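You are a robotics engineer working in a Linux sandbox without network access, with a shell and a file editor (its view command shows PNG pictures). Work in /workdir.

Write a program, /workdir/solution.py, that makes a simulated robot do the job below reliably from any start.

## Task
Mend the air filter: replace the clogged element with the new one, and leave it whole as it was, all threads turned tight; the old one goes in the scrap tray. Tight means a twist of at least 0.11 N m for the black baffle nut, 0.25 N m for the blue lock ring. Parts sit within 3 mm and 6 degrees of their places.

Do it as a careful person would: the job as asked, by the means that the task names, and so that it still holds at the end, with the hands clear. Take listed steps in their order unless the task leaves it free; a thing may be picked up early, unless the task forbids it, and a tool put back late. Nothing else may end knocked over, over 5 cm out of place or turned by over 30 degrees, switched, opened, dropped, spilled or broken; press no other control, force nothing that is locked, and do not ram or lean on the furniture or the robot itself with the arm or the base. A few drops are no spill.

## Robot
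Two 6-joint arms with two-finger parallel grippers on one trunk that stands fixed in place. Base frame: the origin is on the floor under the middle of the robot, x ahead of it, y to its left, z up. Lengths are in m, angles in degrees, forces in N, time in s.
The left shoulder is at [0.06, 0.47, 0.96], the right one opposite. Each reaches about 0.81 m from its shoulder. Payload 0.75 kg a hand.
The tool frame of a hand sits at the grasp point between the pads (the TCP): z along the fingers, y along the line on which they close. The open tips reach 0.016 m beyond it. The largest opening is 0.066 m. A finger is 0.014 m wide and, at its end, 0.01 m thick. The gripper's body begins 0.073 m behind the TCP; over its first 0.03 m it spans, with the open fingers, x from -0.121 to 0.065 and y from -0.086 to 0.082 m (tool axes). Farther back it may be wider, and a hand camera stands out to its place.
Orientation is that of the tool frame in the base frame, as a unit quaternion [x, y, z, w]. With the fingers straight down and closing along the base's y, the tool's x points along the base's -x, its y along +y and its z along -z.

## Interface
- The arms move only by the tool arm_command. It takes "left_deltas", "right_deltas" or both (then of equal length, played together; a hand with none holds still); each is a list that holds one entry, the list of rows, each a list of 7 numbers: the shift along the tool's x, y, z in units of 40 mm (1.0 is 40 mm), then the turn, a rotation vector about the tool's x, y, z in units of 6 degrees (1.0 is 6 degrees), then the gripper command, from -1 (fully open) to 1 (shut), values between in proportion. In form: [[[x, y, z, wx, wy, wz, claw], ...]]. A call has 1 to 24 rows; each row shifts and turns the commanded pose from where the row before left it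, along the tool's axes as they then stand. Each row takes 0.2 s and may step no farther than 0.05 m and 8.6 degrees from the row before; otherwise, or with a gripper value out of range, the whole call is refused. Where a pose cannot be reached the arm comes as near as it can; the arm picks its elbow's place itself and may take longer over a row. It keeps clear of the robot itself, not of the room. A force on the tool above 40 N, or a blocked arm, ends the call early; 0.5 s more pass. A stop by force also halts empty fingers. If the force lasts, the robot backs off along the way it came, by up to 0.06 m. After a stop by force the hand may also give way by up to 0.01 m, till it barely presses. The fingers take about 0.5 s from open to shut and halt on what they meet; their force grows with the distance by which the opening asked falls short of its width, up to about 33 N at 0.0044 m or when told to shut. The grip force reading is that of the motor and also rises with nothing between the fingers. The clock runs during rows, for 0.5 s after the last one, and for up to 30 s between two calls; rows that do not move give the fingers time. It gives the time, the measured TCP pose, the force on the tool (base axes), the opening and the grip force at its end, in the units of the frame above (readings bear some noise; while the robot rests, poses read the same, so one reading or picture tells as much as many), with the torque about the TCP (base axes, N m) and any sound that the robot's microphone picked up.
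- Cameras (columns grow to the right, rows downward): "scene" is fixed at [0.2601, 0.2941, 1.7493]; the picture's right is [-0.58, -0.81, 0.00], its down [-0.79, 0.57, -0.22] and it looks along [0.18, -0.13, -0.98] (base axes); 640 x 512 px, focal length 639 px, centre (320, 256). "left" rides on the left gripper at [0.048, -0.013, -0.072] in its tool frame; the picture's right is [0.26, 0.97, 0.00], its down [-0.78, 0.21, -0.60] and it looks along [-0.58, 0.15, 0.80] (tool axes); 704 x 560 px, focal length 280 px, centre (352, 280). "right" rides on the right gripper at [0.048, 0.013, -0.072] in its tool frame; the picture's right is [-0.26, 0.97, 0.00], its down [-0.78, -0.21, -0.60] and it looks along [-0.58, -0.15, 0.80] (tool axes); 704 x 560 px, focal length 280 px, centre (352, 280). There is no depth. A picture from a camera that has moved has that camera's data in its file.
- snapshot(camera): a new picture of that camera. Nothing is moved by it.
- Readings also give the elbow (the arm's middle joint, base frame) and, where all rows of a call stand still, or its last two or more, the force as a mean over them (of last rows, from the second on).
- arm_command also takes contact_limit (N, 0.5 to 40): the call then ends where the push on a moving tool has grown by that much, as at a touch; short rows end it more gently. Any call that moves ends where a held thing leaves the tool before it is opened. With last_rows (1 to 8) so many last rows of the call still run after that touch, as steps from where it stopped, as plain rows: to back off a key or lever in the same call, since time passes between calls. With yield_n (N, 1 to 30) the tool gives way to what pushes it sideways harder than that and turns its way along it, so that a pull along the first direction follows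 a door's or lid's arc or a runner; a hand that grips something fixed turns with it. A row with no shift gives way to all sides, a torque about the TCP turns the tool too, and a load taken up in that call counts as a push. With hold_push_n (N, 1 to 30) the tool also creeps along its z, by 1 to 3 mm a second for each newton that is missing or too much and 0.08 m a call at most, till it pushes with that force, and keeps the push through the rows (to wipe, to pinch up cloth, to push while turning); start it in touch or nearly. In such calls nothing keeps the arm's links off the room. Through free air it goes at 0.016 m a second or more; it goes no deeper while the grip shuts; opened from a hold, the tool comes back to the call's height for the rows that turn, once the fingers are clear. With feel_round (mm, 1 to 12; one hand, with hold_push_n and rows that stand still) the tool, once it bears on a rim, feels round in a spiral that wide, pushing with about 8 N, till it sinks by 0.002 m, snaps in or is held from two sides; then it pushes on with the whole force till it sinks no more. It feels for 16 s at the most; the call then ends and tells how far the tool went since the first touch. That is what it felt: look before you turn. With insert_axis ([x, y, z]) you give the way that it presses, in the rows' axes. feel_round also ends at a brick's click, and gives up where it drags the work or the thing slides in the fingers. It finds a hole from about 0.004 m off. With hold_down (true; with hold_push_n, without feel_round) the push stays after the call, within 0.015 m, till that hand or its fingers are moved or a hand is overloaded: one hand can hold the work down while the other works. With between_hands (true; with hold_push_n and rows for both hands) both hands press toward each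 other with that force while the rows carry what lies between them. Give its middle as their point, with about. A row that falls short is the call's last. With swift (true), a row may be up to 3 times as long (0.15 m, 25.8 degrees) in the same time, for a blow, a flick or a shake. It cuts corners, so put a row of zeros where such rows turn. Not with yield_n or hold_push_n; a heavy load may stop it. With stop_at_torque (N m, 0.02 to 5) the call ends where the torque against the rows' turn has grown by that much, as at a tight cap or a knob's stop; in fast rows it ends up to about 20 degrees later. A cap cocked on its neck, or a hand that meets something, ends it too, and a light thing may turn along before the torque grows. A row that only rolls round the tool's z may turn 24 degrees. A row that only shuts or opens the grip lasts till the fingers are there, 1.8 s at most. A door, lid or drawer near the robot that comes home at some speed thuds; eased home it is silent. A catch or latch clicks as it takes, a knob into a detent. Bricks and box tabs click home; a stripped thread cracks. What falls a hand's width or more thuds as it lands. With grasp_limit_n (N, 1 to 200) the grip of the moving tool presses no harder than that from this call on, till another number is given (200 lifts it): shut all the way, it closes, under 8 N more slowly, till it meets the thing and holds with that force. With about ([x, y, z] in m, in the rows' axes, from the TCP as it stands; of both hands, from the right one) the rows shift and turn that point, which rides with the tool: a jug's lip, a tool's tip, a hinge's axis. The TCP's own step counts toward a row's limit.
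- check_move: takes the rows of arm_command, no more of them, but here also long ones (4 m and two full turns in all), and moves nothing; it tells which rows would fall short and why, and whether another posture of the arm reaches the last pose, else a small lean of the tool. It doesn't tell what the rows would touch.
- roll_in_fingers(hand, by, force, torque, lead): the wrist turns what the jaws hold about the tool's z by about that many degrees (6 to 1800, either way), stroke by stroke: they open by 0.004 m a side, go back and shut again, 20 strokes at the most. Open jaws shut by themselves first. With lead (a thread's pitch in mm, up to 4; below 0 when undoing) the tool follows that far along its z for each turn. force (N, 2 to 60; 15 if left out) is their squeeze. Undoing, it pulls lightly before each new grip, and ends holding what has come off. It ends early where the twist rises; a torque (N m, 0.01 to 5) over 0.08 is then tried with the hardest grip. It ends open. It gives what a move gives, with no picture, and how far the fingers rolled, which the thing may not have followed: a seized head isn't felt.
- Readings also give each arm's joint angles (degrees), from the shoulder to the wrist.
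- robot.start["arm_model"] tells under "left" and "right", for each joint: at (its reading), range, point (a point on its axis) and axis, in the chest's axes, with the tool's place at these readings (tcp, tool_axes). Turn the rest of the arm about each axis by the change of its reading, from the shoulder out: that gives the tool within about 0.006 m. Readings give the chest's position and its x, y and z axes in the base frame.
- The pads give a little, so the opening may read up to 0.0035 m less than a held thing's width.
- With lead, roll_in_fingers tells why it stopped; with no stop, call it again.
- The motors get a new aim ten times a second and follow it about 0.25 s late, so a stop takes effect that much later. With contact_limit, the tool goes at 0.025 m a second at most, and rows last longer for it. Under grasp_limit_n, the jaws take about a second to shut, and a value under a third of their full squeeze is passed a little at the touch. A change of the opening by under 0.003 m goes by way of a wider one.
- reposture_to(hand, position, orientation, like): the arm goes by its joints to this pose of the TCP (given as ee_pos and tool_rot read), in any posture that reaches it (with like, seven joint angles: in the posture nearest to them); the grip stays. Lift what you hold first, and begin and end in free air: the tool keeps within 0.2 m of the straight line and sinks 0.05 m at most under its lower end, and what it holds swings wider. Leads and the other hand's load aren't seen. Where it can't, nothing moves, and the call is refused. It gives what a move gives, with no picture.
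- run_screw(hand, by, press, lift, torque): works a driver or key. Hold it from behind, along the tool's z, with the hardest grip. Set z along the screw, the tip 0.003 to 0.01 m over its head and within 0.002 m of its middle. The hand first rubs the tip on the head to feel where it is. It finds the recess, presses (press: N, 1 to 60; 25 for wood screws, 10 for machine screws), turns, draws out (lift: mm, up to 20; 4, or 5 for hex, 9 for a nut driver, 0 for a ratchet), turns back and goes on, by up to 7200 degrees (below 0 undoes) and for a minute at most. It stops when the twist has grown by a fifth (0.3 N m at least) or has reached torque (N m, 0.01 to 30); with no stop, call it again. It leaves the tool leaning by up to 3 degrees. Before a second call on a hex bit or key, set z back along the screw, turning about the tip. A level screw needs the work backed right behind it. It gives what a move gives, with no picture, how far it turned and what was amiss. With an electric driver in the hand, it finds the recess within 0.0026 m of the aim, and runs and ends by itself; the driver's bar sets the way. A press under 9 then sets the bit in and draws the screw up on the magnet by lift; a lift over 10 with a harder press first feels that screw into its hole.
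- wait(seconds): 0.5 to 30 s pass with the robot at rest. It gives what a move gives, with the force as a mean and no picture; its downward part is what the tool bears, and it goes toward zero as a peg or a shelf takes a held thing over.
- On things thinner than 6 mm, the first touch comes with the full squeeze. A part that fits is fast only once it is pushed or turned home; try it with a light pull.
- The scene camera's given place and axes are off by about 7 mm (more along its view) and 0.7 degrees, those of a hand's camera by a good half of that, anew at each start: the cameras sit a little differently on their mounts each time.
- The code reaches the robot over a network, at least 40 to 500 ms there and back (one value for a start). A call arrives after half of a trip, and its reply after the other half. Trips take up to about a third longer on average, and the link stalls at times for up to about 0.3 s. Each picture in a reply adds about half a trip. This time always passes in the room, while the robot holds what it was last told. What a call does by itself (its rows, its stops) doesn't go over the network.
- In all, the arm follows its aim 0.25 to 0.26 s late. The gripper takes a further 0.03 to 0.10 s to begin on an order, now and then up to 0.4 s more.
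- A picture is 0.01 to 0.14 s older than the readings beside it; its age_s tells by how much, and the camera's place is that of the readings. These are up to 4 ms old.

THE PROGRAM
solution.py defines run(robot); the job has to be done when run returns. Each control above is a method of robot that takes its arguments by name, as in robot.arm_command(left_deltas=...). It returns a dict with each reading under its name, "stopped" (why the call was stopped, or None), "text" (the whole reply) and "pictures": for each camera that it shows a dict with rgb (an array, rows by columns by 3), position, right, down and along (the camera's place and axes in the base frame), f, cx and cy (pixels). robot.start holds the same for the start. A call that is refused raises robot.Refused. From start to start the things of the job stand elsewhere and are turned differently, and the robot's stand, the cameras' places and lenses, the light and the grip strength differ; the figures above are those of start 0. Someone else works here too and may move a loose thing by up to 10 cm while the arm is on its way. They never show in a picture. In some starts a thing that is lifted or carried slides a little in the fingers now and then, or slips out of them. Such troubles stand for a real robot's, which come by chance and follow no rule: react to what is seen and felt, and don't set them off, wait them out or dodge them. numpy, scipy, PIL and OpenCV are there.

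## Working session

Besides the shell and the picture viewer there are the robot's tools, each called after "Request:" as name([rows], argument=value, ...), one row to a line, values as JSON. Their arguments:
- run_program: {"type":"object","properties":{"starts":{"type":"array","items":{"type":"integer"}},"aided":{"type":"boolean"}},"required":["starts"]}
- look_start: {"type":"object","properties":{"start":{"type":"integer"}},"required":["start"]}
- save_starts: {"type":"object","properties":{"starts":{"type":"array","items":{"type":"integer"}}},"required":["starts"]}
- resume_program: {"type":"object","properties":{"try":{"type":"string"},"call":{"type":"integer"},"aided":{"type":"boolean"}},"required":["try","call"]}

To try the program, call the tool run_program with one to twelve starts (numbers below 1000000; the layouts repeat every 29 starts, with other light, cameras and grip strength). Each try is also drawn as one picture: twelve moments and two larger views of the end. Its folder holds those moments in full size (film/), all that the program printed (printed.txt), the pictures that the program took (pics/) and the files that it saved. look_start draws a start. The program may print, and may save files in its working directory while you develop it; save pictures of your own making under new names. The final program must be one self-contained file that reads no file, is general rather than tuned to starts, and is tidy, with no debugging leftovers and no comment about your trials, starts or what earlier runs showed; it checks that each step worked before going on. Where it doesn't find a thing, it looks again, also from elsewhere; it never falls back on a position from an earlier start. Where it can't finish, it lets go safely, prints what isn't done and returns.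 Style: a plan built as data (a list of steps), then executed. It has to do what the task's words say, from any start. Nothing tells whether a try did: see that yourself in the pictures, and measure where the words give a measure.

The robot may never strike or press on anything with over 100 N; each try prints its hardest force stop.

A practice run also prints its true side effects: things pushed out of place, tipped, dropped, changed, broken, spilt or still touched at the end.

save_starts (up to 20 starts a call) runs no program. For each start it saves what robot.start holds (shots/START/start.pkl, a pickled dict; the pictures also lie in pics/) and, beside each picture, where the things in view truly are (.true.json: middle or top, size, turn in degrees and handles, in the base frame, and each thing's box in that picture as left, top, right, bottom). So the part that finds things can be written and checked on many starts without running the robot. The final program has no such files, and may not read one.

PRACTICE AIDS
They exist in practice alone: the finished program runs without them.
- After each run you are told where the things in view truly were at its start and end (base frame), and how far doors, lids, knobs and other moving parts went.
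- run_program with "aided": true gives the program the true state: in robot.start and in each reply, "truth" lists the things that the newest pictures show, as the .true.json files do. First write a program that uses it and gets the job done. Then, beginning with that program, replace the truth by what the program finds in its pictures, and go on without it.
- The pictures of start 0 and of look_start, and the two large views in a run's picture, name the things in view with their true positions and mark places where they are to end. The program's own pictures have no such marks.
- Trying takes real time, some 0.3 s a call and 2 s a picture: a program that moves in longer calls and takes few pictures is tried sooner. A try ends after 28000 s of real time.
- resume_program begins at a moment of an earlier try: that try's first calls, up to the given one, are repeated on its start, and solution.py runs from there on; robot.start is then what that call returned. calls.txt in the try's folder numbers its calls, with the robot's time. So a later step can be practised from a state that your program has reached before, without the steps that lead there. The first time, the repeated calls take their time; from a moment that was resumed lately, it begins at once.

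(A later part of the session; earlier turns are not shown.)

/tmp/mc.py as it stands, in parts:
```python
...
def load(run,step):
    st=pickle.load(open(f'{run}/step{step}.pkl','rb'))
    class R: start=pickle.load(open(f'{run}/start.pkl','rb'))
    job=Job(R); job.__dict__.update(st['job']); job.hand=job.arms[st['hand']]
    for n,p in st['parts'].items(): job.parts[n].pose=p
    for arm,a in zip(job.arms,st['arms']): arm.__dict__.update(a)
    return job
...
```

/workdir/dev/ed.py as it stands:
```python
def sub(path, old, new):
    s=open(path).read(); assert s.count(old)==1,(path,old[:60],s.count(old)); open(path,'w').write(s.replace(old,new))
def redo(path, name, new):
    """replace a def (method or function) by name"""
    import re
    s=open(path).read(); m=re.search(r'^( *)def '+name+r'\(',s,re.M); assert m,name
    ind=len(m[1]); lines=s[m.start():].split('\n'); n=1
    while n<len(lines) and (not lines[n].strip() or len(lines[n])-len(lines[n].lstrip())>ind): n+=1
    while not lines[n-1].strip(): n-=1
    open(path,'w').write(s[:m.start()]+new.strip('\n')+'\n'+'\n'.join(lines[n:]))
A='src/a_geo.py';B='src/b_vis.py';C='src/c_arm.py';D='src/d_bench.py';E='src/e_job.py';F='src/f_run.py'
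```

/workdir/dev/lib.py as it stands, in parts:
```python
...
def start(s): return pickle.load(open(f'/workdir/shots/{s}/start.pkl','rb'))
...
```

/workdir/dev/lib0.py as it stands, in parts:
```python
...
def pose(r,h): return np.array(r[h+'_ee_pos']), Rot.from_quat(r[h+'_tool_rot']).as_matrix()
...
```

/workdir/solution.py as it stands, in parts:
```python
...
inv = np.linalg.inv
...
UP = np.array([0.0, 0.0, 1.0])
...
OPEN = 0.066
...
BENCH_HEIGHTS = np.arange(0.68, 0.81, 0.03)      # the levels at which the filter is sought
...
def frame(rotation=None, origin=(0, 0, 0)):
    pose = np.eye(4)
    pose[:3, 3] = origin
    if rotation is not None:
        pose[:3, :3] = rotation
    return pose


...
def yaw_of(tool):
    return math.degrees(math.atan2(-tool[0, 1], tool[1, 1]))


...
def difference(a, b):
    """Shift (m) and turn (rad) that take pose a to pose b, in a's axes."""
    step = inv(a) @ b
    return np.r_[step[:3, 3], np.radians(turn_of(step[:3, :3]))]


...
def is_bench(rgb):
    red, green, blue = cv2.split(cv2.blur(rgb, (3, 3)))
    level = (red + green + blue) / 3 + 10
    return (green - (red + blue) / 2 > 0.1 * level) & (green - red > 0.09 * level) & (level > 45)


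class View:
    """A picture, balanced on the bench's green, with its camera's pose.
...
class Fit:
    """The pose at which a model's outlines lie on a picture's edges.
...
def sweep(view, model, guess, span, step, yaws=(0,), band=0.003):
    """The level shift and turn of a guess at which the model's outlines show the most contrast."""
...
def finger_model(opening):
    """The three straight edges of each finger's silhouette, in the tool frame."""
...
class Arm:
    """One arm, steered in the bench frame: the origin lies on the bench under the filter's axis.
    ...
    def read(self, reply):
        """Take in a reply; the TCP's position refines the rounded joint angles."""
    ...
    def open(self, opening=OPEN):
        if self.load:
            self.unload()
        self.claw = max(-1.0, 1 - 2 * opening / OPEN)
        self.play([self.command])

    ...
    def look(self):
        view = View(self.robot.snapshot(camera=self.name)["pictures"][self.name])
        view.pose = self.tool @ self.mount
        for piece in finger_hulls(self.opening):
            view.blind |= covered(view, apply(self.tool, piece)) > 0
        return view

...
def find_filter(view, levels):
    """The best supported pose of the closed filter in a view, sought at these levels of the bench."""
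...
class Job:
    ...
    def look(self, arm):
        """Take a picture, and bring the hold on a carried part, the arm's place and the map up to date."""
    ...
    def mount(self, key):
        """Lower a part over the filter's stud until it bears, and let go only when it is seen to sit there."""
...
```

Request:
save_starts(starts=[1060,1061,1062,1063,1064,1065,1066,1067,1068,1069,1070,1071,1072,1073,1074,1075,1076,1077,1078,1079])

```text
shots/1060: start.pkl, pics/000_scene.true.json, pics/000_right.true.json, pics/000_left.true.json
shots/1061: start.pkl, pics/000_scene.true.json, pics/000_right.true.json, pics/000_left.true.json
shots/1062: start.pkl, pics/000_scene.true.json, pics/000_right.true.json, pics/000_left.true.json
shots/1063: start.pkl, pics/000_scene.true.json, pics/000_right.true.json, pics/000_left.true.json
shots/1064: start.pkl, pics/000_scene.true.json, pics/000_right.true.json, pics/000_left.true.json
shots/1065: start.pkl, pics/000_scene.true.json, pics/000_right.true.json, pics/000_left.true.json
shots/1066: start.pkl, pics/000_scene.true.json, pics/000_right.true.json, pics/000_left.true.json
shots/1067: start.pkl, pics/000_scene.true.json, pics/000_right.true.json, pics/000_left.true.json
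shots/1068: start.pkl, pics/000_scene.true.json, pics/000_right.true.json, pics/000_left.true.json
shots/1069: start.pkl, pics/000_scene.true.json, pics/000_right.true.json, pics/000_left.true.json
shots/1070: start.pkl, pics/000_scene.true.json, pics/000_right.true.json, pics/000_left.true.json
shots/1071: start.pkl, pics/000_scene.true.json, pics/000_right.true.json, pics/000_left.true.json
shots/1072: start.pkl, pics/000_scene.true.json, pics/000_right.true.json, pics/000_left.true.json
shots/1073: start.pkl, pics/000_scene.true.json, pics/000_right.true.json, pics/000_left.true.json
shots/1074: start.pkl, pics/000_scene.true.json, pics/000_right.true.json, pics/000_left.true.json
shots/1075: start.pkl, pics/000_scene.true.json, pics/000_right.true.json, pics/000_left.true.json
shots/1076: start.pkl, pics/000_scene.true.json, pics/000_right.true.json, pics/000_left.true.json
shots/1077: start.pkl, pics/000_scene.true.json, pics/000_right.true.json, pics/000_left.true.json
shots/1078: start.pkl, pics/000_scene.true.json, pics/000_right.true.json, pics/000_left.true.json
shots/1079: start.pkl, pics/000_scene.true.json, pics/000_right.true.json, pics/000_left.true.json
```

Request:
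save_starts(starts=[1080,1081,1082,1083,1084,1085,1086,1087,1088,1089,1090,1091,1092,1093,1094,1095,1096,1097,1098,1099])

```text
shots/1080: start.pkl, pics/000_scene.true.json, pics/000_right.true.json, pics/000_left.true.json
shots/1081: start.pkl, pics/000_scene.true.json, pics/000_right.true.json, pics/000_left.true.json
shots/1082: start.pkl, pics/000_scene.true.json, pics/000_right.true.json, pics/000_left.true.json
shots/1083: start.pkl, pics/000_scene.true.json, pics/000_right.true.json, pics/000_left.true.json
shots/1084: start.pkl, pics/000_scene.true.json, pics/000_right.true.json, pics/000_left.true.json
shots/1085: start.pkl, pics/000_scene.true.json, pics/000_right.true.json, pics/000_left.true.json
shots/1086: start.pkl, pics/000_scene.true.json, pics/000_right.true.json, pics/000_left.true.json
shots/1087: start.pkl, pics/000_scene.true.json, pics/000_right.true.json, pics/000_left.true.json
shots/1088: start.pkl, pics/000_scene.true.json, pics/000_right.true.json, pics/000_left.true.json
shots/1089: start.pkl, pics/000_scene.true.json, pics/000_right.true.json, pics/000_left.true.json
shots/1090: start.pkl, pics/000_scene.true.json, pics/000_right.true.json, pics/000_left.true.json
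shots/1091: start.pkl, pics/000_scene.true.json, pics/000_right.true.json, pics/000_left.true.json
shots/1092: start.pkl, pics/000_scene.true.json, pics/000_right.true.json, pics/000_left.true.json
shots/1093: start.pkl, pics/000_scene.true.json, pics/000_right.true.json, pics/000_left.true.json
shots/1094: start.pkl, pics/000_scene.true.json, pics/000_right.true.json, pics/000_left.true.json
shots/1095: start.pkl, pics/000_scene.true.json, pics/000_right.true.json, pics/000_left.true.json
shots/1096: start.pkl, pics/000_scene.true.json, pics/000_right.true.json, pics/000_left.true.json
shots/1097: start.pkl, pics/000_scene.true.json, pics/000_right.true.json, pics/000_left.true.json
shots/1098: start.pkl, pics/000_scene.true.json, pics/000_right.true.json, pics/000_left.true.json
shots/1099: start.pkl, pics/000_scene.true.json, pics/000_right.true.json, pics/000_left.true.json
```

```bash
nproc; cd /workdir; ls runs | wc -l; df -h /workdir | tail -1
```

```text
2
203
/dev/vda        252G   11G   71G  13% /
```

```bash
cd /workdir; cat > dev/mount_test.py <<'EOF'
import sys, pickle, json, glob, time, numpy as np
sys.path.insert(0,'/workdir')
import solution as S
from solution import *
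class R: pass
def new_fit(view):
    model=finger_model(OPEN)
    guesses=[sweep(view, model, frame(origin=depth*UP), 0.021, 0.003) for depth in np.linspace(-0.024,0.024,9)]
    fits=[Fit(view, model, guess, [0.005]*3+[0.008]*3, (12,8,4,2.5,2)) for guess in guesses]
    return max(fits,key=lambda f:f.support), fits
rows=[]
for p in sorted(glob.glob('shots/*/start.pkl'), key=lambda p:int(p.split('/')[1])):
    r=R(); r.start=pickle.load(open(p,'rb'))
    for name in ('left','right'):
        arm=Arm(r,name); v=View(r.start['pictures'][name]); v.pose=arm.mount
        old=Fit(v,finger_model(OPEN),np.eye(4),[0.005]*3+[0.008]*3,(24,16,8,4,2.5,2))
        t=time.time(); new,fits=new_fit(v); t=time.time()-t
        sc=np.array([1e3]*3+[57.3]*3)
        a=difference(np.eye(4),old.pose)*sc; b=difference(np.eye(4),new.pose)*sc
        good=[difference(new.pose,f.pose)*sc for f in fits if f.support>0.75]
        rows.append((int(p.split('/')[1]),name=='right',old.support,new.support,*a,*b,t,len(good)))
        if old.support<0.85 or new.support<0.85 or abs(a-b)[:3].max()>0.6:
            print(p,name,round(old.support,2),round(new.support,2),np.round(a,1),np.round(b,1),len(good))
rows=np.array(rows); np.save('/tmp/mount_rows.npy',rows)
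print(len(rows),'old fail',(rows[:,2]<=0.75).sum(),'new fail',(rows[:,3]<=0.75).sum(),'time',rows[:,-2].mean())
print('mean',rows[:,10:16].mean(0).round(2),'sd',rows[:,10:16].std(0).round(2),'max',abs(rows[:,10:16]).max(0).round(2))
ok=rows[:,2]>0.75
print('old-new sd',(rows[ok,4:10]-rows[ok,10:16]).std(0).round(3))
EOF
python3 dev/mount_test.py
```

```text
shots/4/start.pkl left 0.64 0.98 [-4.5  1.6 -2.3  0.3 -0.7 -0.2] [-4.7  1.9 -1.9  0.5 -0.6 -0.1] 7
shots/9/start.pkl left 0.51 1.0 [ 5.1  0.9  4.5  0.   0.4 -1.1] [ 8.9 -2.6 -4.3  0.2 -0.   0. ] 4
shots/21/start.pkl right 0.64 0.99 [ 1.2 -1.7 13.9  1.1 -0.3 -1. ] [ 5.5  4.4 -0.6 -0.1  0.   0.6] 5
shots/634/start.pkl left 0.67 0.98 [-3.1 -2.7  9.3  0.2 -1.   1.6] [ 0.5 -6.8 -1.6  0.5 -0.1  0. ] 4
shots/634/start.pkl right 0.45 0.96 [-5.2  0.5 24.4 -0.5  0.   0.4] [ 5.   9.4 -1.9 -0.6 -0.   0.2] 5
shots/1005/start.pkl right 0.76 1.0 [-2.8 -1.1 -3.8 -0.5 -0.3 -1.1] [-3.1 -0.7 -4.2 -0.1 -0.2 -0.1] 6
shots/1018/start.pkl left 0.65 1.0 [ 5.2 -4.3 -2.7 -0.7  0.7 -2.2] [ 6.9 -3.9 -2.9  0.4  0.2  0.6] 6
shots/1018/start.pkl right 0.7 1.0 [-1.6 -7.3  0.2 -1.7 -1.3 -6. ] [-4.  -5.  -1.8 -0.2 -0.2 -0.1] 8
shots/1061/start.pkl right 0.71 0.92 [ 3.9  1.6 -5.4  0.8 -0.8 -0.9] [  5.7   4.2 -11.3   0.2  -0.3  -0.1] 4
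shots/1065/start.pkl left 0.61 0.96 [ 2.8 -1.8  1.6 -1.5 -0.7  0.1] [ 6.5 -5.6 -8.1  0.2 -0.2  0.3] 3
shots/1087/start.pkl right 0.79 0.97 [ 7.5  0.1 -4.7  0.3 -0.4 -0.7] [ 8.7  1.9 -8.7 -0.3  0.1 -0.3] 5
shots/1090/start.pkl left 0.56 0.99 [-4.7 -2.1 13.7  0.1  1.3 -1.2] [ 2.2 -7.2 -0.6 -0.3  0.3  0.2] 5
260 old fail 10 new fail 0 time 0.3625702665402339
mean [ 0.6  -0.13  0.55 -0.02 -0.12 -0.01] sd [3.57 2.5  4.33 0.28 0.25 0.27] max [ 9.06  9.37 11.92  0.76  0.82  0.74]
old-new sd [0.074 0.114 0.256 0.047 0.032 0.067]
```

```bash
cd /workdir; python3 - <<'EOF'
exec(open('dev/ed.py').read())
redo(C,'find_mount','''
    def find_mount(self):
        """Place the camera on the hand by where it sees the open fingers."""
        view, model = self.look(), finger_model(OPEN)
        view.blind[:], view.pose = False, self.mount
        guesses = [sweep(view, model, frame(origin=depth * UP), 0.021, 0.003) for depth in np.linspace(-0.024, 0.024, 9)]
        fits = [Fit(view, model, guess, [0.005] * 3 + [0.008] * 3, (12, 8, 4, 2.5, 2)) for guess in guesses]
        fit = max(fits, key=lambda fit: fit.support)
        if fit.support > 0.82:
            self.mount = inv(fit.pose) @ self.mount
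        return fit.support > 0.82
''')
EOF
cat src/[a-y]_*.py > solution.py; awk 'length>120' solution.py
cat > dev/mount_test2.py <<'EOF'
import sys, pickle, json, glob, time, numpy as np
sys.path.insert(0,'/workdir')
from PIL import Image
from solution import *
class R: pass
rng=np.random.default_rng(0)
rows=np.load('/tmp/mount_rows.npy'); print('lowest supports',np.sort(rows[:,3])[:10].round(2))
bad=0;n=0;errs=[]
for p in sorted(glob.glob('shots/*/start.pkl'), key=lambda p:int(p.split('/')[1]))[::2]:
    r=R(); r.start=pickle.load(open(p,'rb'))
    for name in ('left','right'):
        arm=Arm(r,name)
        arm.look=lambda: View(r.start['pictures'][name])
        assert arm.find_mount(); true=arm.mount.copy()
        off=np.r_[rng.uniform(-0.017,0.017,2),rng.uniform(-0.02,0.02)]
        nominal=Arm(r,name).mount
        arm.mount=frame(nominal[:3,:3],true[:3,3]+off)
        ok=arm.find_mount(); e=difference(true,arm.mount)*np.array([1e3]*3+[57.3]*3); n+=1
        if not ok or abs(e[:3]).max()>0.7: bad+=1; print(p,name,ok,(off*1e3).round(),e.round(2))
        else: errs.append(e)
print(n,bad,np.std(errs,0).round(3))
r=R(); r.start=pickle.load(open('shots/634/start.pkl','rb'))
for p in sorted(glob.glob('runs/048_start634/pics/*right.png'))[:8]:
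    d=json.load(open(p[:-4]+'.json')); d['rgb']=np.array(Image.open(p).convert('RGB'))
    arm=Arm(r,'right'); arm.look=lambda: View(d)
    print(p[-13:],arm.find_mount(),(arm.mount[:3,3]*1e3).round(2))
EOF
python3 dev/mount_test2.py
```

```text
        guesses = [sweep(view, model, frame(origin=depth * UP), 0.021, 0.003) for depth in np.linspace(-0.024, 0.024, 9)]
lowest supports [0.9  0.91 0.92 0.92 0.92 0.92 0.93 0.93 0.94 0.94]
130 0 [0.004 0.005 0.002 0.003 0.002 0.001]
000_right.png True [ 42.98   4.16 -70.06]
004_right.png True [ 43.03   4.21 -70.02]
007_right.png True [ 43.02   4.15 -70.07]
009_right.png True [ 42.99   4.42 -70.03]
012_right.png True [ 43.05   4.28 -70.  ]
014_right.png True [ 43.09   4.21 -69.98]
016_right.png True [ 43.02   4.21 -70.02]
023_right.png True [ 43.04   4.21 -70.01]
```

```bash
cd /workdir; cat > dev/filter_test.py <<'EOF'
import sys, pickle, json, glob, time, numpy as np
sys.path.insert(0,'/workdir')
from solution import *
out=[]
for p in sorted(glob.glob('shots/*/start.pkl'), key=lambda p:int(p.split('/')[1])):
    st=pickle.load(open(p,'rb')); d=p[:-9]
    truth=None
    for f in glob.glob(d+'pics/*.true.json'):
        t=json.load(open(f))
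        for th in (t if isinstance(t,list) else t.get('things',t.values())):
            if isinstance(th,dict) and 'lock ring' in th.get('name',''): truth=th['middle']
    res={k:find_filter(View(v),BENCH_HEIGHTS) for k,v in st['pictures'].items()}
    k=max(res,key=lambda k:res[k][0]); s,pose=res[k]
    bench={k:round(float(is_bench(np.asarray(v['rgb']).astype(np.float32)).mean()),2) for k,v in st['pictures'].items()}
    if pose is None or truth is None: print(p,'none',s,truth,bench); continue
    e=(pose[:3,3]-[truth[0],truth[1],0.74])*1e3
    out.append((s,*e,yaw_of(pose)))
    if s<0.7 or abs(e[:2]).max()>35 or abs(e[2])>25 or min(bench.values())<0.12: print(p,k,round(s,2),e.round(),round(yaw_of(pose)),{k:round(v[0],2) for k,v in res.items()},bench)
out=np.array(out); print(len(out),out.mean(0).round(2),out.std(0).round(2),out.min(0).round(2),out.max(0).round(2))
EOF
head -c 600 shots/1000/pics/000_scene.true.json; echo; python3 dev/filter_test.py
```

```text
{"time_s": 0.0, "things": [{"name": "yellow swirl ring", "centre": [0.415, 0.13, 0.796], "size": [0.029, 0.029, 0.006], "yaw": -90.0, "tilt": 0, "foot_top_z": [0.793, 0.799], "box": [387, 315, 410, 332]}, {"name": "new element", "centre": [0.375, 0.04, 0.755], "size": [0.025, 0.025, 0.03], "yaw": 125.0, "tilt": 0, "foot_top_z": [0.74, 0.77], "box": [433, 379, 456, 407]}, {"name": "clear filter bowl", "centre": [0.415, 0.13, 0.831], "size": [0.049, 0.048, 0.079], "yaw": -90.0, "tilt": 0, "foot_top_z": [0.792, 0.871], "box": [384, 287, 418, 332]}, {"name": "black baffle nut", "centre": [0.415, 0Traceback (most recent call last):
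  File "/workdir/dev/filter_test.py", line 11, in <module>
    if isinstance(th,dict) and 'lock ring' in th.get('name',''): truth=th['middle']
                                                                       ~~^^^^^^^^^^
KeyError: 'middle'
```

```bash
cd /workdir; python3 - <<'EOF'
exec(open('dev/ed.py').read())
sub(C,'''        guesses = [sweep(view, model, frame(origin=depth * UP), 0.021, 0.003) for depth in np.linspace(-0.024, 0.024, 9)]
''','''        depths = np.linspace(-0.024, 0.024, 9)
        guesses = [sweep(view, model, frame(origin=depth * UP), 0.021, 0.003) for depth in depths]
''')
EOF
cat src/[a-y]_*.py > solution.py; awk 'length>120' solution.py; sed -i "s/th\['middle'\]/th['centre']/" dev/filter_test.py; python3 dev/filter_test.py
```

```text
Still running in the background as job /tmp/bash_jobs.1000/263cb981a64d (pid 9158).
```

```bash
sleep 60; cat /tmp/bash_jobs.1000/263cb981a64d/stdout; cat /tmp/bash_jobs.1000/263cb981a64d/stderr; top -bn1 | head -12
```

```text
shots/19/start.pkl left 0.95 [-36. -13.  -0.] 3 {'scene': 0.93, 'right': 0.84, 'left': 0.95} {'scene': 0.25, 'right': 0.29, 'left': 0.3}
shots/1092/start.pkl left 0.94 [-38. -12.   1.] 2 {'scene': 0.9, 'right': 0.82, 'left': 0.94} {'scene': 0.31, 'right': 0.31, 'left': 0.28}
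130 [ 0.95 -1.43 -0.27 -0.53  0.09] [ 0.05 11.56  9.12  6.9   1.51] [  0.76 -38.2  -16.97 -18.29  -4.52] [ 1.   22.79 25.54 16.02  4.42]
top - 02:33:35 up 10:02,  0 users,  load average: 0.47, 0.86, 0.71
Tasks: 72 total, 1 running, 70 sleep, 0 d-sleep, 0 stopped, 1 zombie
%Cpu(s):  0.0 us,  2.5 sy,  0.0 ni, 97.5 id,  0.0 wa,  0.0 hi,  0.0 si,  0.0 st 
MiB Mem :   3987.3 total,   3283.6 free,    383.1 used,    570.6 buff/cache     
MiB Swap:      0.0 total,      0.0 free,      0.0 used.   3604.2 avail Mem 

  PID USER      PR  NI    VIRT    RES    SHR S  %CPU  %MEM     TIME+ COMMAND
 1054 root      20   0   42636  24832   5532 S   4.9   0.6   7:51.94 python3.13
    1 root      10 -10   68008  13544   9704 S   0.0   0.3   4:48.25 process_a+
    2 root      20   0       0      0      0 S   0.0   0.0   0:00.01 kthreadd
    3 root      20   0       0      0      0 S   0.0   0.0   0:00.00 pool_work+
    4 root       0 -20       0      0      0 I   0.0   0.0   0:00.00 kworker/R+
```

```bash
cd /workdir; cat > dev/light.py <<'EOF'
import sys, pickle, glob, numpy as np, cv2
sys.path.insert(0,'/workdir')
from solution import *
m=np.load('/tmp/mount_rows.npy')
rows=[]
for p in sorted(glob.glob('shots/1???/start.pkl')):
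    st=pickle.load(open(p,'rb')); n=int(p.split('/')[1])
    rgb=np.asarray(st['pictures']['left']['rgb']).astype(np.float32); b=is_bench(rgb)
    med=np.median(rgb[b],0); g=rgb.mean(2)
    grain=np.median(abs(g-cv2.blur(g,(3,3)))[b]); 
    sharp=np.percentile(abs(cv2.Sobel(g,cv2.CV_32F,1,0)),99.7)/med.mean()
    mo=m[(m[:,0]==n)&(m[:,1]==0)][0]
    rows.append((n,med.mean(),med[0]/med[2],med[1]/((med[0]+med[2])/2),grain,sharp,(rgb.max(2)>253).mean(),mo[10],mo[11],mo[12],st['pictures']['left']['f']))
rows=np.array(rows)
for i,name in enumerate(['level','r/b','green','grain','sharp','clip','mx','my','mz','f'],1):
    o=rows[np.argsort(rows[:,i])]
    print(name,[(int(a[0]),round(a[i],2)) for a in o[:3]],[(int(a[0]),round(a[i],2)) for a in o[-3:]])
EOF
python3 dev/light.py | sed 's/np.float64//g'
```

```text
level [(1000, (82.0)), (1062, (88.33)), (1034, (89.0))] [(1009, (154.33)), (1016, (155.67)), (1048, (158.0))]
r/b [(1062, (0.71)), (1082, (0.76)), (1060, (0.82))] [(1071, (1.09)), (1090, (1.11)), (1027, (1.13))]
green [(1078, (1.18)), (1009, (1.18)), (1032, (1.18))] [(1002, (1.27)), (1066, (1.27)), (1085, (1.28))]
grain [(1036, (0.44)), (1085, (0.44)), (1063, (0.44))] [(1056, (0.7)), (1093, (0.7)), (1011, (0.74))]
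sharp [(1048, (2.49)), (1009, (2.51)), (1055, (2.64))] [(1000, (6.16)), (1062, (6.31)), (1034, (6.51))]
clip [(1013, (0.0)), (1010, (0.0)), (1021, (0.0))] [(1048, (0.05)), (1016, (0.08)), (1056, (0.08))]
mx [(1053, (-9.06)), (1026, (-7.43)), (1062, (-6.85))] [(1054, (7.12)), (1046, (8.69)), (1051, (8.94))]
my [(1025, (-7.98)), (1090, (-7.22)), (1057, (-6.04))] [(1029, (4.55)), (1009, (5.56)), (1098, (6.63))]
mz [(1095, (-9.28)), (1051, (-8.26)), (1065, (-8.1))] [(1030, (9.24)), (1062, (11.7)), (1053, (11.92))]
f [(1000, (279.9)), (1001, (279.9)), (1002, (279.9))] [(1097, (279.9)), (1098, (279.9)), (1099, (279.9))]
```

Request:
run_program(starts=[634,1000,1062,1048,1090,1027,1056,1053,1051,1065,1025,1092])

```text
start 634: the program ran to its end; ended at 879 s after 520 calls; force stops 0; side effects: none; picture: runs/055_start634/film.png
truly, at the start (base frame, m): yellow swirl ring middle [0.465, 0.08, 0.796], turned -90.0 degrees; new element middle [0.516, -0.171, 0.755], turned -12.0 degrees; clear filter bowl middle [0.465, 0.08, 0.831], turned -90.0 degrees; black baffle nut middle [0.465, 0.08, 0.836], turned -90.0 degrees; blue lock ring middle [0.465, 0.08, 0.797], turned -90.0 degrees; clogged element middle [0.465, 0.08, 0.814], turned -90.0 degrees; filter scrap top [0.526, 0.312, 0.744], turned -98.0 degrees; scrap tray middle [0.526, 0.312, 0.754], turned -98.0 degrees
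truly, at the end (base frame, m): yellow swirl ring middle [0.465, 0.08, 0.796], turned -90.0 degrees; new element middle [0.465, 0.08, 0.814], turned -13.0 degrees; clear filter bowl middle [0.466, 0.08, 0.831], turned -91.0 degrees; black baffle nut middle [0.465, 0.08, 0.836], turned -38.0 degrees; blue lock ring middle [0.465, 0.08, 0.797], turned 128.0 degrees; clogged element middle [0.527, 0.309, 0.759], turned -75.0 degrees; filter scrap top [0.526, 0.312, 0.744], turned -98.0 degrees; green abrasive flap middle [0.431, -0.494, 0.766], turned 0.0 degrees; blue abrasive flap middle [0.431, -0.54, 0.766], turned 0.0 degrees; blue abrasive flap middle [0.495, -0.494, 0.766], turned 0.0 degrees; red abrasive flap middle [0.495, -0.54, 0.766], turned 0.0 degrees; red abrasive flap middle [0.431, -0.586, 0.766], turned 0.0 degrees; scrap tray middle [0.526, 0.312, 0.754], turned -98.0 degrees; cream flap holder middle [0.495, -0.54, 0.747], turned -90.0 degrees; red abrasive flap middle [0.559, -0.494, 0.766], turned 0.0 degrees; green abrasive flap middle [0.495, -0.586, 0.766], turned 0.0 degrees
The filter is mended and the clogged element is in the scrap tray.

start 1000: the program ran to its end; ended at 835 s after 452 calls; force stops 0; side effects: none; picture: runs/055_start1000/film.png
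truly, at the start (base frame, m): yellow swirl ring middle [0.415, 0.13, 0.796], turned -90.0 degrees; new element middle [0.375, 0.04, 0.755], turned 125.0 degrees; clear filter bowl middle [0.415, 0.13, 0.831], turned -90.0 degrees; black baffle nut middle [0.415, 0.13, 0.836], turned -90.0 degrees; blue lock ring middle [0.415, 0.13, 0.797], turned -90.0 degrees; clogged element middle [0.415, 0.13, 0.814], turned -90.0 degrees; filter scrap top [0.497, 0.355, 0.744], turned -97.0 degrees; scrap tray middle [0.497, 0.355, 0.754], turned -97.0 degrees; leaflet middle [0.731, 0.139, 0.873], turned -109.0 degrees
truly, at the end (base frame, m): yellow swirl ring middle [0.415, 0.13, 0.796], turned -90.0 degrees; new element middle [0.415, 0.13, 0.814], turned 124.0 degrees; clear filter bowl middle [0.415, 0.13, 0.831], turned -91.0 degrees; black baffle nut middle [0.415, 0.13, 0.836], turned -21.0 degrees; blue lock ring middle [0.415, 0.13, 0.797], turned 129.0 degrees; clogged element middle [0.497, 0.355, 0.759], turned -60.0 degrees; filter scrap top [0.498, 0.355, 0.744], turned -97.0 degrees; green abrasive flap middle [0.381, -0.444, 0.766], turned 0.0 degrees; blue abrasive flap middle [0.381, -0.49, 0.766], turned 0.0 degrees; blue abrasive flap middle [0.445, -0.444, 0.766], turned 0.0 degrees; red abrasive flap middle [0.445, -0.49, 0.766], turned 0.0 degrees; red abrasive flap middle [0.381, -0.536, 0.766], turned 0.0 degrees; green abrasive flap middle [0.445, -0.536, 0.766], turned 0.0 degrees; cream flap holder middle [0.445, -0.49, 0.747], turned -90.0 degrees; red abrasive flap middle [0.509, -0.444, 0.766], turned 0.0 degrees; blue abrasive flap middle [0.509, -0.49, 0.766], turned 0.0 degrees
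The filter is mended and the clogged element is in the scrap tray.

start 1062: the program ran to its end; ended at 796 s after 458 calls; force stops 0; side effects: none; picture: runs/055_start1062/film.png
truly, at the start (base frame, m): yellow swirl ring middle [0.415, 0.08, 0.796], turned -90.0 degrees; new element middle [0.456, -0.107, 0.755], turned 76.0 degrees; clear filter bowl middle [0.415, 0.08, 0.831], turned -90.0 degrees; black baffle nut middle [0.415, 0.08, 0.836], turned -90.0 degrees; blue lock ring middle [0.415, 0.08, 0.797], turned -90.0 degrees; clogged element middle [0.415, 0.08, 0.814], turned -90.0 degrees; filter scrap top [0.456, 0.263, 0.744], turned -77.0 degrees; scrap tray middle [0.456, 0.263, 0.754], turned -77.0 degrees; leaflet middle [0.672, 0.22, 0.873], turned -82.0 degrees
truly, at the end (base frame, m): new element middle [0.415, 0.08, 0.814], turned 73.0 degrees; clear filter bowl middle [0.416, 0.08, 0.831], turned -90.0 degrees; black baffle nut middle [0.415, 0.08, 0.836], turned -16.0 degrees; blue lock ring middle [0.415, 0.08, 0.797], turned 128.0 degrees; clogged element middle [0.46, 0.261, 0.759], turned 180.0 degrees; filter scrap top [0.456, 0.263, 0.744], turned -77.0 degrees; green abrasive flap middle [0.381, -0.494, 0.766], turned 0.0 degrees; blue abrasive flap middle [0.445, -0.494, 0.766], turned 0.0 degrees; blue abrasive flap middle [0.381, -0.54, 0.766], turned 0.0 degrees; red abrasive flap middle [0.445, -0.54, 0.766], turned 0.0 degrees; red abrasive flap middle [0.509, -0.494, 0.766], turned 0.0 degrees; red abrasive flap middle [0.381, -0.586, 0.766], turned 0.0 degrees; cream flap holder middle [0.445, -0.54, 0.747], turned -90.0 degrees; scrap tray middle [0.456, 0.263, 0.754], turned -77.0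 degrees; blue abrasive flap middle [0.509, -0.54, 0.766], turned 0.0 degrees; green abrasive flap middle [0.445, -0.586, 0.766], turned 0.0 degrees
The filter is mended and the clogged element is in the scrap tray.

start 1048: the program ran to its end; ended at 881 s after 477 calls; force stops 0; side effects: none; picture: runs/055_start1048/film.png
truly, at the start (base frame, m): yellow swirl ring middle [0.415, 0.08, 0.796], turned -90.0 degrees; new element middle [0.466, -0.185, 0.755], turned -86.0 degrees; clear filter bowl middle [0.415, 0.08, 0.831], turned -90.0 degrees; black baffle nut middle [0.415, 0.08, 0.836], turned -90.0 degrees; blue lock ring middle [0.415, 0.08, 0.797], turned -90.0 degrees; clogged element middle [0.415, 0.08, 0.814], turned -90.0 degrees; filter scrap top [0.531, 0.337, 0.744], turned -91.0 degrees
truly, at the end (base frame, m): yellow swirl ring middle [0.415, 0.08, 0.796], turned -90.0 degrees; new element middle [0.415, 0.08, 0.814], turned -85.0 degrees; clear filter bowl middle [0.415, 0.08, 0.831], turned -91.0 degrees; black baffle nut middle [0.415, 0.08, 0.836], turned -21.0 degrees; blue lock ring middle [0.415, 0.08, 0.797], turned 68.0 degrees; clogged element middle [0.531, 0.334, 0.759], turned -61.0 degrees; filter scrap top [0.531, 0.337, 0.744], turned -91.0 degrees; green abrasive flap middle [0.381, -0.494, 0.766], turned 0.0 degrees; blue abrasive flap middle [0.445, -0.494, 0.766], turned 0.0 degrees; blue abrasive flap middle [0.381, -0.54, 0.766], turned 0.0 degrees; red abrasive flap middle [0.445, -0.54, 0.766], turned 0.0 degrees; red abrasive flap middle [0.509, -0.494, 0.766], turned 0.0 degrees; red abrasive flap middle [0.381, -0.586, 0.766], turned 0.0 degrees; cream flap holder middle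 [0.445, -0.54, 0.747], turned -90.0 degrees; green abrasive flap middle [0.445, -0.586, 0.766], turned 0.0 degrees; blue abrasive flap middle [0.509, -0.54, 0.766], turned 0.0 degrees
The filter is mended and the clogged element is in the scrap tray.

start 1090: the program ran to its end; ended at 918 s after 492 calls; force stops 0; side effects: none; picture: runs/055_start1090/film.png
truly, at the start (base frame, m): yellow swirl ring middle [0.465, 0.08, 0.796], turned -90.0 degrees; new element middle [0.485, -0.096, 0.755], turned -11.0 degrees; clear filter bowl middle [0.465, 0.08, 0.831], turned -90.0 degrees; black baffle nut middle [0.465, 0.08, 0.836], turned -90.0 degrees; blue lock ring middle [0.465, 0.08, 0.797], turned -90.0 degrees; clogged element middle [0.465, 0.08, 0.814], turned -90.0 degrees; filter scrap top [0.516, 0.344, 0.744], turned -72.0 degrees; scrap tray middle [0.516, 0.344, 0.754], turned -72.0 degrees; leaflet middle [0.734, 0.2, 0.873], turned -100.0 degrees
truly, at the end (base frame, m): new element middle [0.465, 0.08, 0.814], turned 0.0 degrees; clear filter bowl middle [0.465, 0.08, 0.831], turned -91.0 degrees; black baffle nut middle [0.465, 0.08, 0.836], turned 50.0 degrees; blue lock ring middle [0.465, 0.08, 0.797], turned 137.0 degrees; clogged element middle [0.518, 0.335, 0.759], turned -60.0 degrees; filter scrap top [0.516, 0.344, 0.744], turned -72.0 degrees; green abrasive flap middle [0.431, -0.494, 0.766], turned 0.0 degrees; blue abrasive flap middle [0.431, -0.54, 0.766], turned 0.0 degrees; blue abrasive flap middle [0.495, -0.494, 0.766], turned 0.0 degrees; red abrasive flap middle [0.495, -0.54, 0.766], turned 0.0 degrees; red abrasive flap middle [0.431, -0.586, 0.766], turned 0.0 degrees; scrap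 tray middle [0.516, 0.344, 0.754], turned -72.0 degrees; cream flap holder middle [0.495, -0.54, 0.747], turned -90.0 degrees; red abrasive flap middle [0.559, -0.494, 0.766], turned 0.0 degrees; green abrasive flap middle [0.495, -0.586, 0.766], turned 0.0 degrees; green abrasive flap middle [0.559, -0.586, 0.766], turned 0.0 degrees
The filter is mended and the clogged element is in the scrap tray.

start 1027: the program ran to its end; ended at 994 s after 495 calls; force stops 0; side effects: none; picture: runs/055_start1027/film.png
truly, at the start (base frame, m): yellow swirl ring middle [0.315, 0.08, 0.796], turned -90.0 degrees; new element middle [0.407, 0.06, 0.755], turned 43.0 degrees; clear filter bowl middle [0.315, 0.08, 0.831], turned -90.0 degrees; black baffle nut middle [0.315, 0.08, 0.836], turned -90.0 degrees; blue lock ring middle [0.315, 0.08, 0.797], turned -90.0 degrees; clogged element middle [0.315, 0.08, 0.814], turned -90.0 degrees; filter scrap top [0.376, 0.272, 0.744], turned -70.0 degrees; scrap tray middle [0.376, 0.272, 0.754], turned -70.0 degrees; leaflet middle [0.642, -0.049, 0.873], turned -108.0 degrees
truly, at the end (base frame, m): new element middle [0.315, 0.08, 0.814], turned 43.0 degrees; clear filter bowl middle [0.315, 0.08, 0.831], turned -86.0 degrees; black baffle nut middle [0.315, 0.08, 0.836], turned 10.0 degrees; blue lock ring middle [0.315, 0.08, 0.797], turned 137.0 degrees; clogged element middle [0.377, 0.27, 0.759], turned -45.0 degrees; filter scrap top [0.376, 0.272, 0.744], turned -70.0 degrees; blue abrasive flap middle [0.345, -0.494, 0.766], turned 0.0 degrees; red abrasive flap middle [0.409, -0.494, 0.766], turned 0.0 degrees; green abrasive flap middle [0.281, -0.494, 0.766], turned 0.0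 degrees; red abrasive flap middle [0.345, -0.54, 0.766], turned 0.0 degrees; blue abrasive flap middle [0.409, -0.54, 0.766], turned 0.0 degrees; blue abrasive flap middle [0.281, -0.54, 0.766], turned 0.0 degrees; cream flap holder middle [0.345, -0.54, 0.747], turned -90.0 degrees; green abrasive flap middle [0.345, -0.586, 0.766], turned 0.0 degrees; green abrasive flap middle [0.409, -0.586, 0.766], turned 0.0 degrees; scrap tray middle [0.376, 0.272, 0.754], turned -70.0 degrees
Trying to put the bowl and its ring back: the bowl slipped out of the fingers.
The filter is mended and the clogged element is in the scrap tray.

start 1056: the program ran to its end; ended at 840 s after 449 calls; force stops 0; side effects: none; picture: runs/055_start1056/film.png
truly, at the start (base frame, m): yellow swirl ring middle [0.315, 0.08, 0.796], turned -90.0 degrees; new element middle [0.407, 0.06, 0.755], turned 43.0 degrees; clear filter bowl middle [0.315, 0.08, 0.831], turned -90.0 degrees; black baffle nut middle [0.315, 0.08, 0.836], turned -90.0 degrees; blue lock ring middle [0.315, 0.08, 0.797], turned -90.0 degrees; clogged element middle [0.315, 0.08, 0.814], turned -90.0 degrees; filter scrap top [0.376, 0.272, 0.744], turned -70.0 degrees; leaflet middle [0.642, -0.049, 0.873], turned -108.0 degrees; scrap tray middle [0.376, 0.272, 0.754], turned -70.0 degrees
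truly, at the end (base frame, m): clear filter bowl middle [0.315, 0.08, 0.831], turned -89.0 degrees; black baffle nut middle [0.315, 0.08, 0.836], turned 64.0 degrees; blue lock ring middle [0.315, 0.08, 0.797], turned 133.0 degrees; clogged element middle [0.375, 0.267, 0.759], turned -45.0 degrees; filter scrap top [0.376, 0.272, 0.744], turned -70.0 degrees; blue abrasive flap middle [0.345, -0.494, 0.766], turned 0.0 degrees; red abrasive flap middle [0.409, -0.494, 0.766], turned 0.0 degrees; green abrasive flap middle [0.281, -0.494, 0.766], turned 0.0 degrees; red abrasive flap middle [0.345, -0.54, 0.766], turned 0.0 degrees; blue abrasive flap middle [0.409, -0.54, 0.766], turned 0.0 degrees; blue abrasive flap middle [0.281, -0.54, 0.766], turned 0.0 degrees; cream flap holder middle [0.345, -0.54, 0.747], turned -90.0 degrees; green abrasive flap middle [0.345, -0.586, 0.766], turned 0.0 degrees; green abrasive flap middle [0.409, -0.586, 0.766], turned 0.0 degrees; red abrasive flap middle [0.281, -0.586, 0.766], turned 0.0 degrees; scrap tray middle [0.376, 0.272, 0.754], turned -70.0 degrees
The filter is mended and the clogged element is in the scrap tray.

start 1053: the program ran to its end; ended at 905 s after 503 calls; force stops 0; side effects: none; picture: runs/055_start1053/film.png
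truly, at the start (base frame, m): yellow swirl ring middle [0.415, 0.13, 0.796], turned -90.0 degrees; new element middle [0.4, -0.127, 0.755], turned -93.0 degrees; clear filter bowl middle [0.415, 0.13, 0.831], turned -90.0 degrees; black baffle nut middle [0.415, 0.13, 0.836], turned -90.0 degrees; blue lock ring middle [0.415, 0.13, 0.797], turned -90.0 degrees; clogged element middle [0.415, 0.13, 0.814], turned -90.0 degrees; filter scrap top [0.344, 0.374, 0.744], turned -78.0 degrees; scrap tray middle [0.344, 0.374, 0.754], turned -78.0 degrees; leaflet middle [0.682, 0.245, 0.873], turned -111.0 degrees
truly, at the end (base frame, m): new element middle [0.415, 0.13, 0.814], turned -92.0 degrees; clear filter bowl middle [0.415, 0.13, 0.831], turned -85.0 degrees; black baffle nut middle [0.415, 0.13, 0.836], turned 47.0 degrees; blue lock ring middle [0.415, 0.13, 0.797], turned 136.0 degrees; clogged element middle [0.347, 0.375, 0.759], turned -60.0 degrees; filter scrap top [0.344, 0.374, 0.744], turned -78.0 degrees; green abrasive flap middle [0.381, -0.444, 0.766], turned 0.0 degrees; blue abrasive flap middle [0.381, -0.49, 0.766], turned 0.0 degrees; scrap tray middle [0.344, 0.374, 0.754], turned -78.0 degrees; blue abrasive flap middle [0.445, -0.444, 0.766], turned 0.0 degrees; red abrasive flap middle [0.445, -0.49, 0.766], turned 0.0 degrees; red abrasive flap middle [0.381, -0.536, 0.766], turned 0.0 degrees; green abrasive flap middle [0.445, -0.536, 0.766], turned 0.0 degrees; cream flap holder middle [0.445, -0.49, 0.747], turned -90.0 degrees; red abrasive flap middle [0.509, -0.444, 0.766], turned 0.0 degrees; blue abrasive flap middle [0.509, -0.49, 0.766], turned 0.0 degrees
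The filter is mended and the clogged element is in the scrap tray.

start 1051: the program ran to its end; ended at 837 s after 465 calls; force stops 0; side effects: none; picture: runs/055_start1051/film.png
truly, at the start (base frame, m): yellow swirl ring middle [0.365, 0.13, 0.796], turned -90.0 degrees; new element middle [0.416, -0.126, 0.755], turned 41.0 degrees; clear filter bowl middle [0.365, 0.13, 0.831], turned -90.0 degrees; black baffle nut middle [0.365, 0.13, 0.836], turned -90.0 degrees; blue lock ring middle [0.365, 0.13, 0.797], turned -90.0 degrees; clogged element middle [0.365, 0.13, 0.814], turned -90.0 degrees; filter scrap top [0.379, 0.403, 0.744], turned -88.0 degrees; scrap tray middle [0.379, 0.403, 0.754], turned -88.0 degrees
truly, at the end (base frame, m): clear filter bowl middle [0.365, 0.13, 0.831], turned -94.0 degrees; black baffle nut middle [0.365, 0.13, 0.836], turned 81.0 degrees; blue lock ring middle [0.365, 0.13, 0.797], turned 146.0 degrees; clogged element middle [0.382, 0.402, 0.759], turned -60.0 degrees; filter scrap top [0.38, 0.403, 0.744], turned -88.0 degrees; green abrasive flap middle [0.331, -0.444, 0.766], turned 0.0 degrees; blue abrasive flap middle [0.395, -0.444, 0.766], turned 0.0 degrees; blue abrasive flap middle [0.331, -0.49, 0.766], turned 0.0 degrees; red abrasive flap middle [0.395, -0.49, 0.766], turned 0.0 degrees; scrap tray middle [0.38, 0.403, 0.754], turned -88.0 degrees; red abrasive flap middle [0.459, -0.444, 0.766], turned 0.0 degrees; red abrasive flap middle [0.331, -0.536, 0.766], turned 0.0 degrees; green abrasive flap middle [0.395, -0.536, 0.766], turned 0.0 degrees; blue abrasive flap middle [0.459, -0.49, 0.766], turned 0.0 degrees; cream flap holder middle [0.395, -0.49, 0.747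], turned -90.0 degrees; green abrasive flap middle [0.459, -0.536, 0.766], turned 0.0 degrees
The filter is mended and the clogged element is in the scrap tray.

start 1065: the program ran to its end; ended at 892 s after 519 calls; force stops 0; side effects: none; picture: runs/055_start1065/film.png
truly, at the start (base frame, m): yellow swirl ring middle [0.465, 0.08, 0.796], turned -90.0 degrees; new element middle [0.484, -0.104, 0.755], turned 168.0 degrees; clear filter bowl middle [0.465, 0.08, 0.831], turned -90.0 degrees; black baffle nut middle [0.465, 0.08, 0.836], turned -90.0 degrees; blue lock ring middle [0.465, 0.08, 0.797], turned -90.0 degrees; clogged element middle [0.465, 0.08, 0.814], turned -90.0 degrees; filter scrap top [0.459, 0.346, 0.744], turned -77.0 degrees; scrap tray middle [0.459, 0.346, 0.754], turned -77.0 degrees; leaflet middle [0.678, 0.045, 0.873], turned -82.0 degrees
truly, at the end (base frame, m): yellow swirl ring middle [0.465, 0.08, 0.796], turned -90.0 degrees; new element middle [0.465, 0.08, 0.814], turned 153.0 degrees; clear filter bowl middle [0.465, 0.08, 0.831], turned -90.0 degrees; black baffle nut middle [0.465, 0.08, 0.836], turned 3.0 degrees; blue lock ring middle [0.465, 0.08, 0.797], turned 117.0 degrees; clogged element middle [0.461, 0.346, 0.759], turned -60.0 degrees; filter scrap top [0.459, 0.346, 0.744], turned -77.0 degrees; green abrasive flap middle [0.431, -0.494, 0.766], turned 0.0 degrees; blue abrasive flap middle [0.431, -0.54, 0.766], turned 0.0 degrees; blue abrasive flap middle [0.495, -0.494, 0.766], turned 0.0 degrees; scrap tray middle [0.459, 0.346, 0.754], turned -77.0 degrees; red abrasive flap middle [0.495, -0.54, 0.766], turned 0.0 degrees; red abrasive flap middle [0.431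, -0.586, 0.766], turned 0.0 degrees; cream flap holder middle [0.495, -0.54, 0.747], turned -90.0 degrees; red abrasive flap middle [0.559, -0.494, 0.766], turned 0.0 degrees; green abrasive flap middle [0.495, -0.586, 0.766], turned 0.0 degrees
The filter is mended and the clogged element is in the scrap tray.

start 1025: the program ran to its end; ended at 996 s after 492 calls; force stops 0; side effects: none; picture: runs/055_start1025/film.png
truly, at the start (base frame, m): yellow swirl ring middle [0.315, 0.08, 0.796], turned -90.0 degrees; new element middle [0.377, 0.183, 0.755], turned -170.0 degrees; clear filter bowl middle [0.315, 0.08, 0.831], turned -90.0 degrees; black baffle nut middle [0.315, 0.08, 0.836], turned -90.0 degrees; blue lock ring middle [0.315, 0.08, 0.797], turned -90.0 degrees; clogged element middle [0.315, 0.08, 0.814], turned -90.0 degrees; filter scrap top [0.397, 0.345, 0.744], turned -78.0 degrees; scrap tray middle [0.397, 0.345, 0.754], turned -78.0 degrees; leaflet middle [0.657, 0.056, 0.873], turned -84.0 degrees
truly, at the end (base frame, m): new element middle [0.315, 0.08, 0.814], turned -169.0 degrees; clear filter bowl middle [0.315, 0.08, 0.831], turned -89.0 degrees; black baffle nut middle [0.315, 0.08, 0.836], turned 36.0 degrees; blue lock ring middle [0.315, 0.08, 0.797], turned 150.0 degrees; clogged element middle [0.401, 0.343, 0.759], turned -44.0 degrees; filter scrap top [0.397, 0.345, 0.744], turned -78.0 degrees; blue abrasive flap middle [0.345, -0.494, 0.766], turned 0.0 degrees; red abrasive flap middle [0.409, -0.494, 0.766], turned 0.0 degrees; green abrasive flap middle [0.281, -0.494, 0.766], turned 0.0 degrees; scrap tray middle [0.397, 0.345, 0.754], turned -78.0 degrees; red abrasive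 flap middle [0.345, -0.54, 0.766], turned 0.0 degrees; blue abrasive flap middle [0.409, -0.54, 0.766], turned 0.0 degrees; blue abrasive flap middle [0.281, -0.54, 0.766], turned 0.0 degrees; cream flap holder middle [0.345, -0.54, 0.747], turned -90.0 degrees; green abrasive flap middle [0.345, -0.586, 0.766], turned 0.0 degrees; green abrasive flap middle [0.409, -0.586, 0.766], turned 0.0 degrees
The filter is mended and the clogged element is in the scrap tray.

start 1092: the program ran to its end; ended at 848 s after 474 calls; force stops 0; side effects: none; picture: runs/055_start1092/film.png
truly, at the start (base frame, m): yellow swirl ring middle [0.415, 0.08, 0.796], turned -90.0 degrees; new element middle [0.385, -0.173, 0.755], turned -164.0 degrees; clear filter bowl middle [0.415, 0.08, 0.831], turned -90.0 degrees; black baffle nut middle [0.415, 0.08, 0.836], turned -90.0 degrees; blue lock ring middle [0.415, 0.08, 0.797], turned -90.0 degrees; clogged element middle [0.415, 0.08, 0.814], turned -90.0 degrees; filter scrap top [0.372, 0.308, 0.744], turned -125.0 degrees; scrap tray middle [0.372, 0.308, 0.754], turned -125.0 degrees; leaflet middle [0.642, 0.086, 0.873], turned -93.0 degrees
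truly, at the end (base frame, m): yellow swirl ring middle [0.415, 0.08, 0.796], turned -90.0 degrees; new element middle [0.415, 0.08, 0.814], turned -163.0 degrees; clear filter bowl middle [0.415, 0.08, 0.831], turned -90.0 degrees; black baffle nut middle [0.415, 0.08, 0.836], turned 40.0 degrees; blue lock ring middle [0.415, 0.08, 0.797], turned 133.0 degrees; clogged element middle [0.374, 0.307, 0.759], turned -75.0 degrees; filter scrap top [0.372, 0.307, 0.744], turned -125.0 degrees; green abrasive flap middle [0.381, -0.494, 0.766], turned 0.0 degrees; blue abrasive flap middle [0.445, -0.494, 0.766], turned 0.0 degrees; blue abrasive flap middle [0.381, -0.54, 0.766], turned 0.0 degrees; scrap tray middle [0.372, 0.307, 0.754], turned -125.0 degrees; red abrasive flap middle [0.445, -0.54, 0.766], turned 0.0 degrees; red abrasive flap middle [0.509, -0.494, 0.766], turned 0.0 degrees; red abrasive flap middle [0.381, -0.586, 0.766], turned 0.0 degrees; cream flap holder middle [0.445, -0.54, 0.747], turned -90.0 degrees; green abrasive flap middle [0.445, -0.586, 0.766], turned 0.0 degrees
The filter is mended and the clogged element is in the scrap tray.
```

```bash
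cd /workdir; cp solution.py dev/solution_055.py; rm -rf src_055; cp -r src src_055; md5sum solution.py; cat > dev/ends.py <<'EOF'
import sys, glob
from PIL import Image, ImageDraw
dirs=[d for a in sys.argv[1:] for d in sorted(glob.glob('runs/'+a))]
W=Image.new('RGB',(6*230,((len(dirs)+5)//6)*330))
for i,d in enumerate(dirs):
    p=sorted(glob.glob(d+'/pics/*.png'))[-3]
    im=Image.open(p).convert('RGB').crop((220,120,520,550)).resize((230,330)); ImageDraw.Draw(im).text((4,4),d.split('start')[1],fill='red')
    W.paste(im,((i%6)*230,(i//6)*330))
W.save('/tmp/ends.png')
EOF
python3 dev/ends.py '055_*' 048_start633; grep -il "crack" runs/055_*/printed.txt runs/055_*/calls.txt
```

```text
c94eab05d662189fd0db844379231322  solution.py
```

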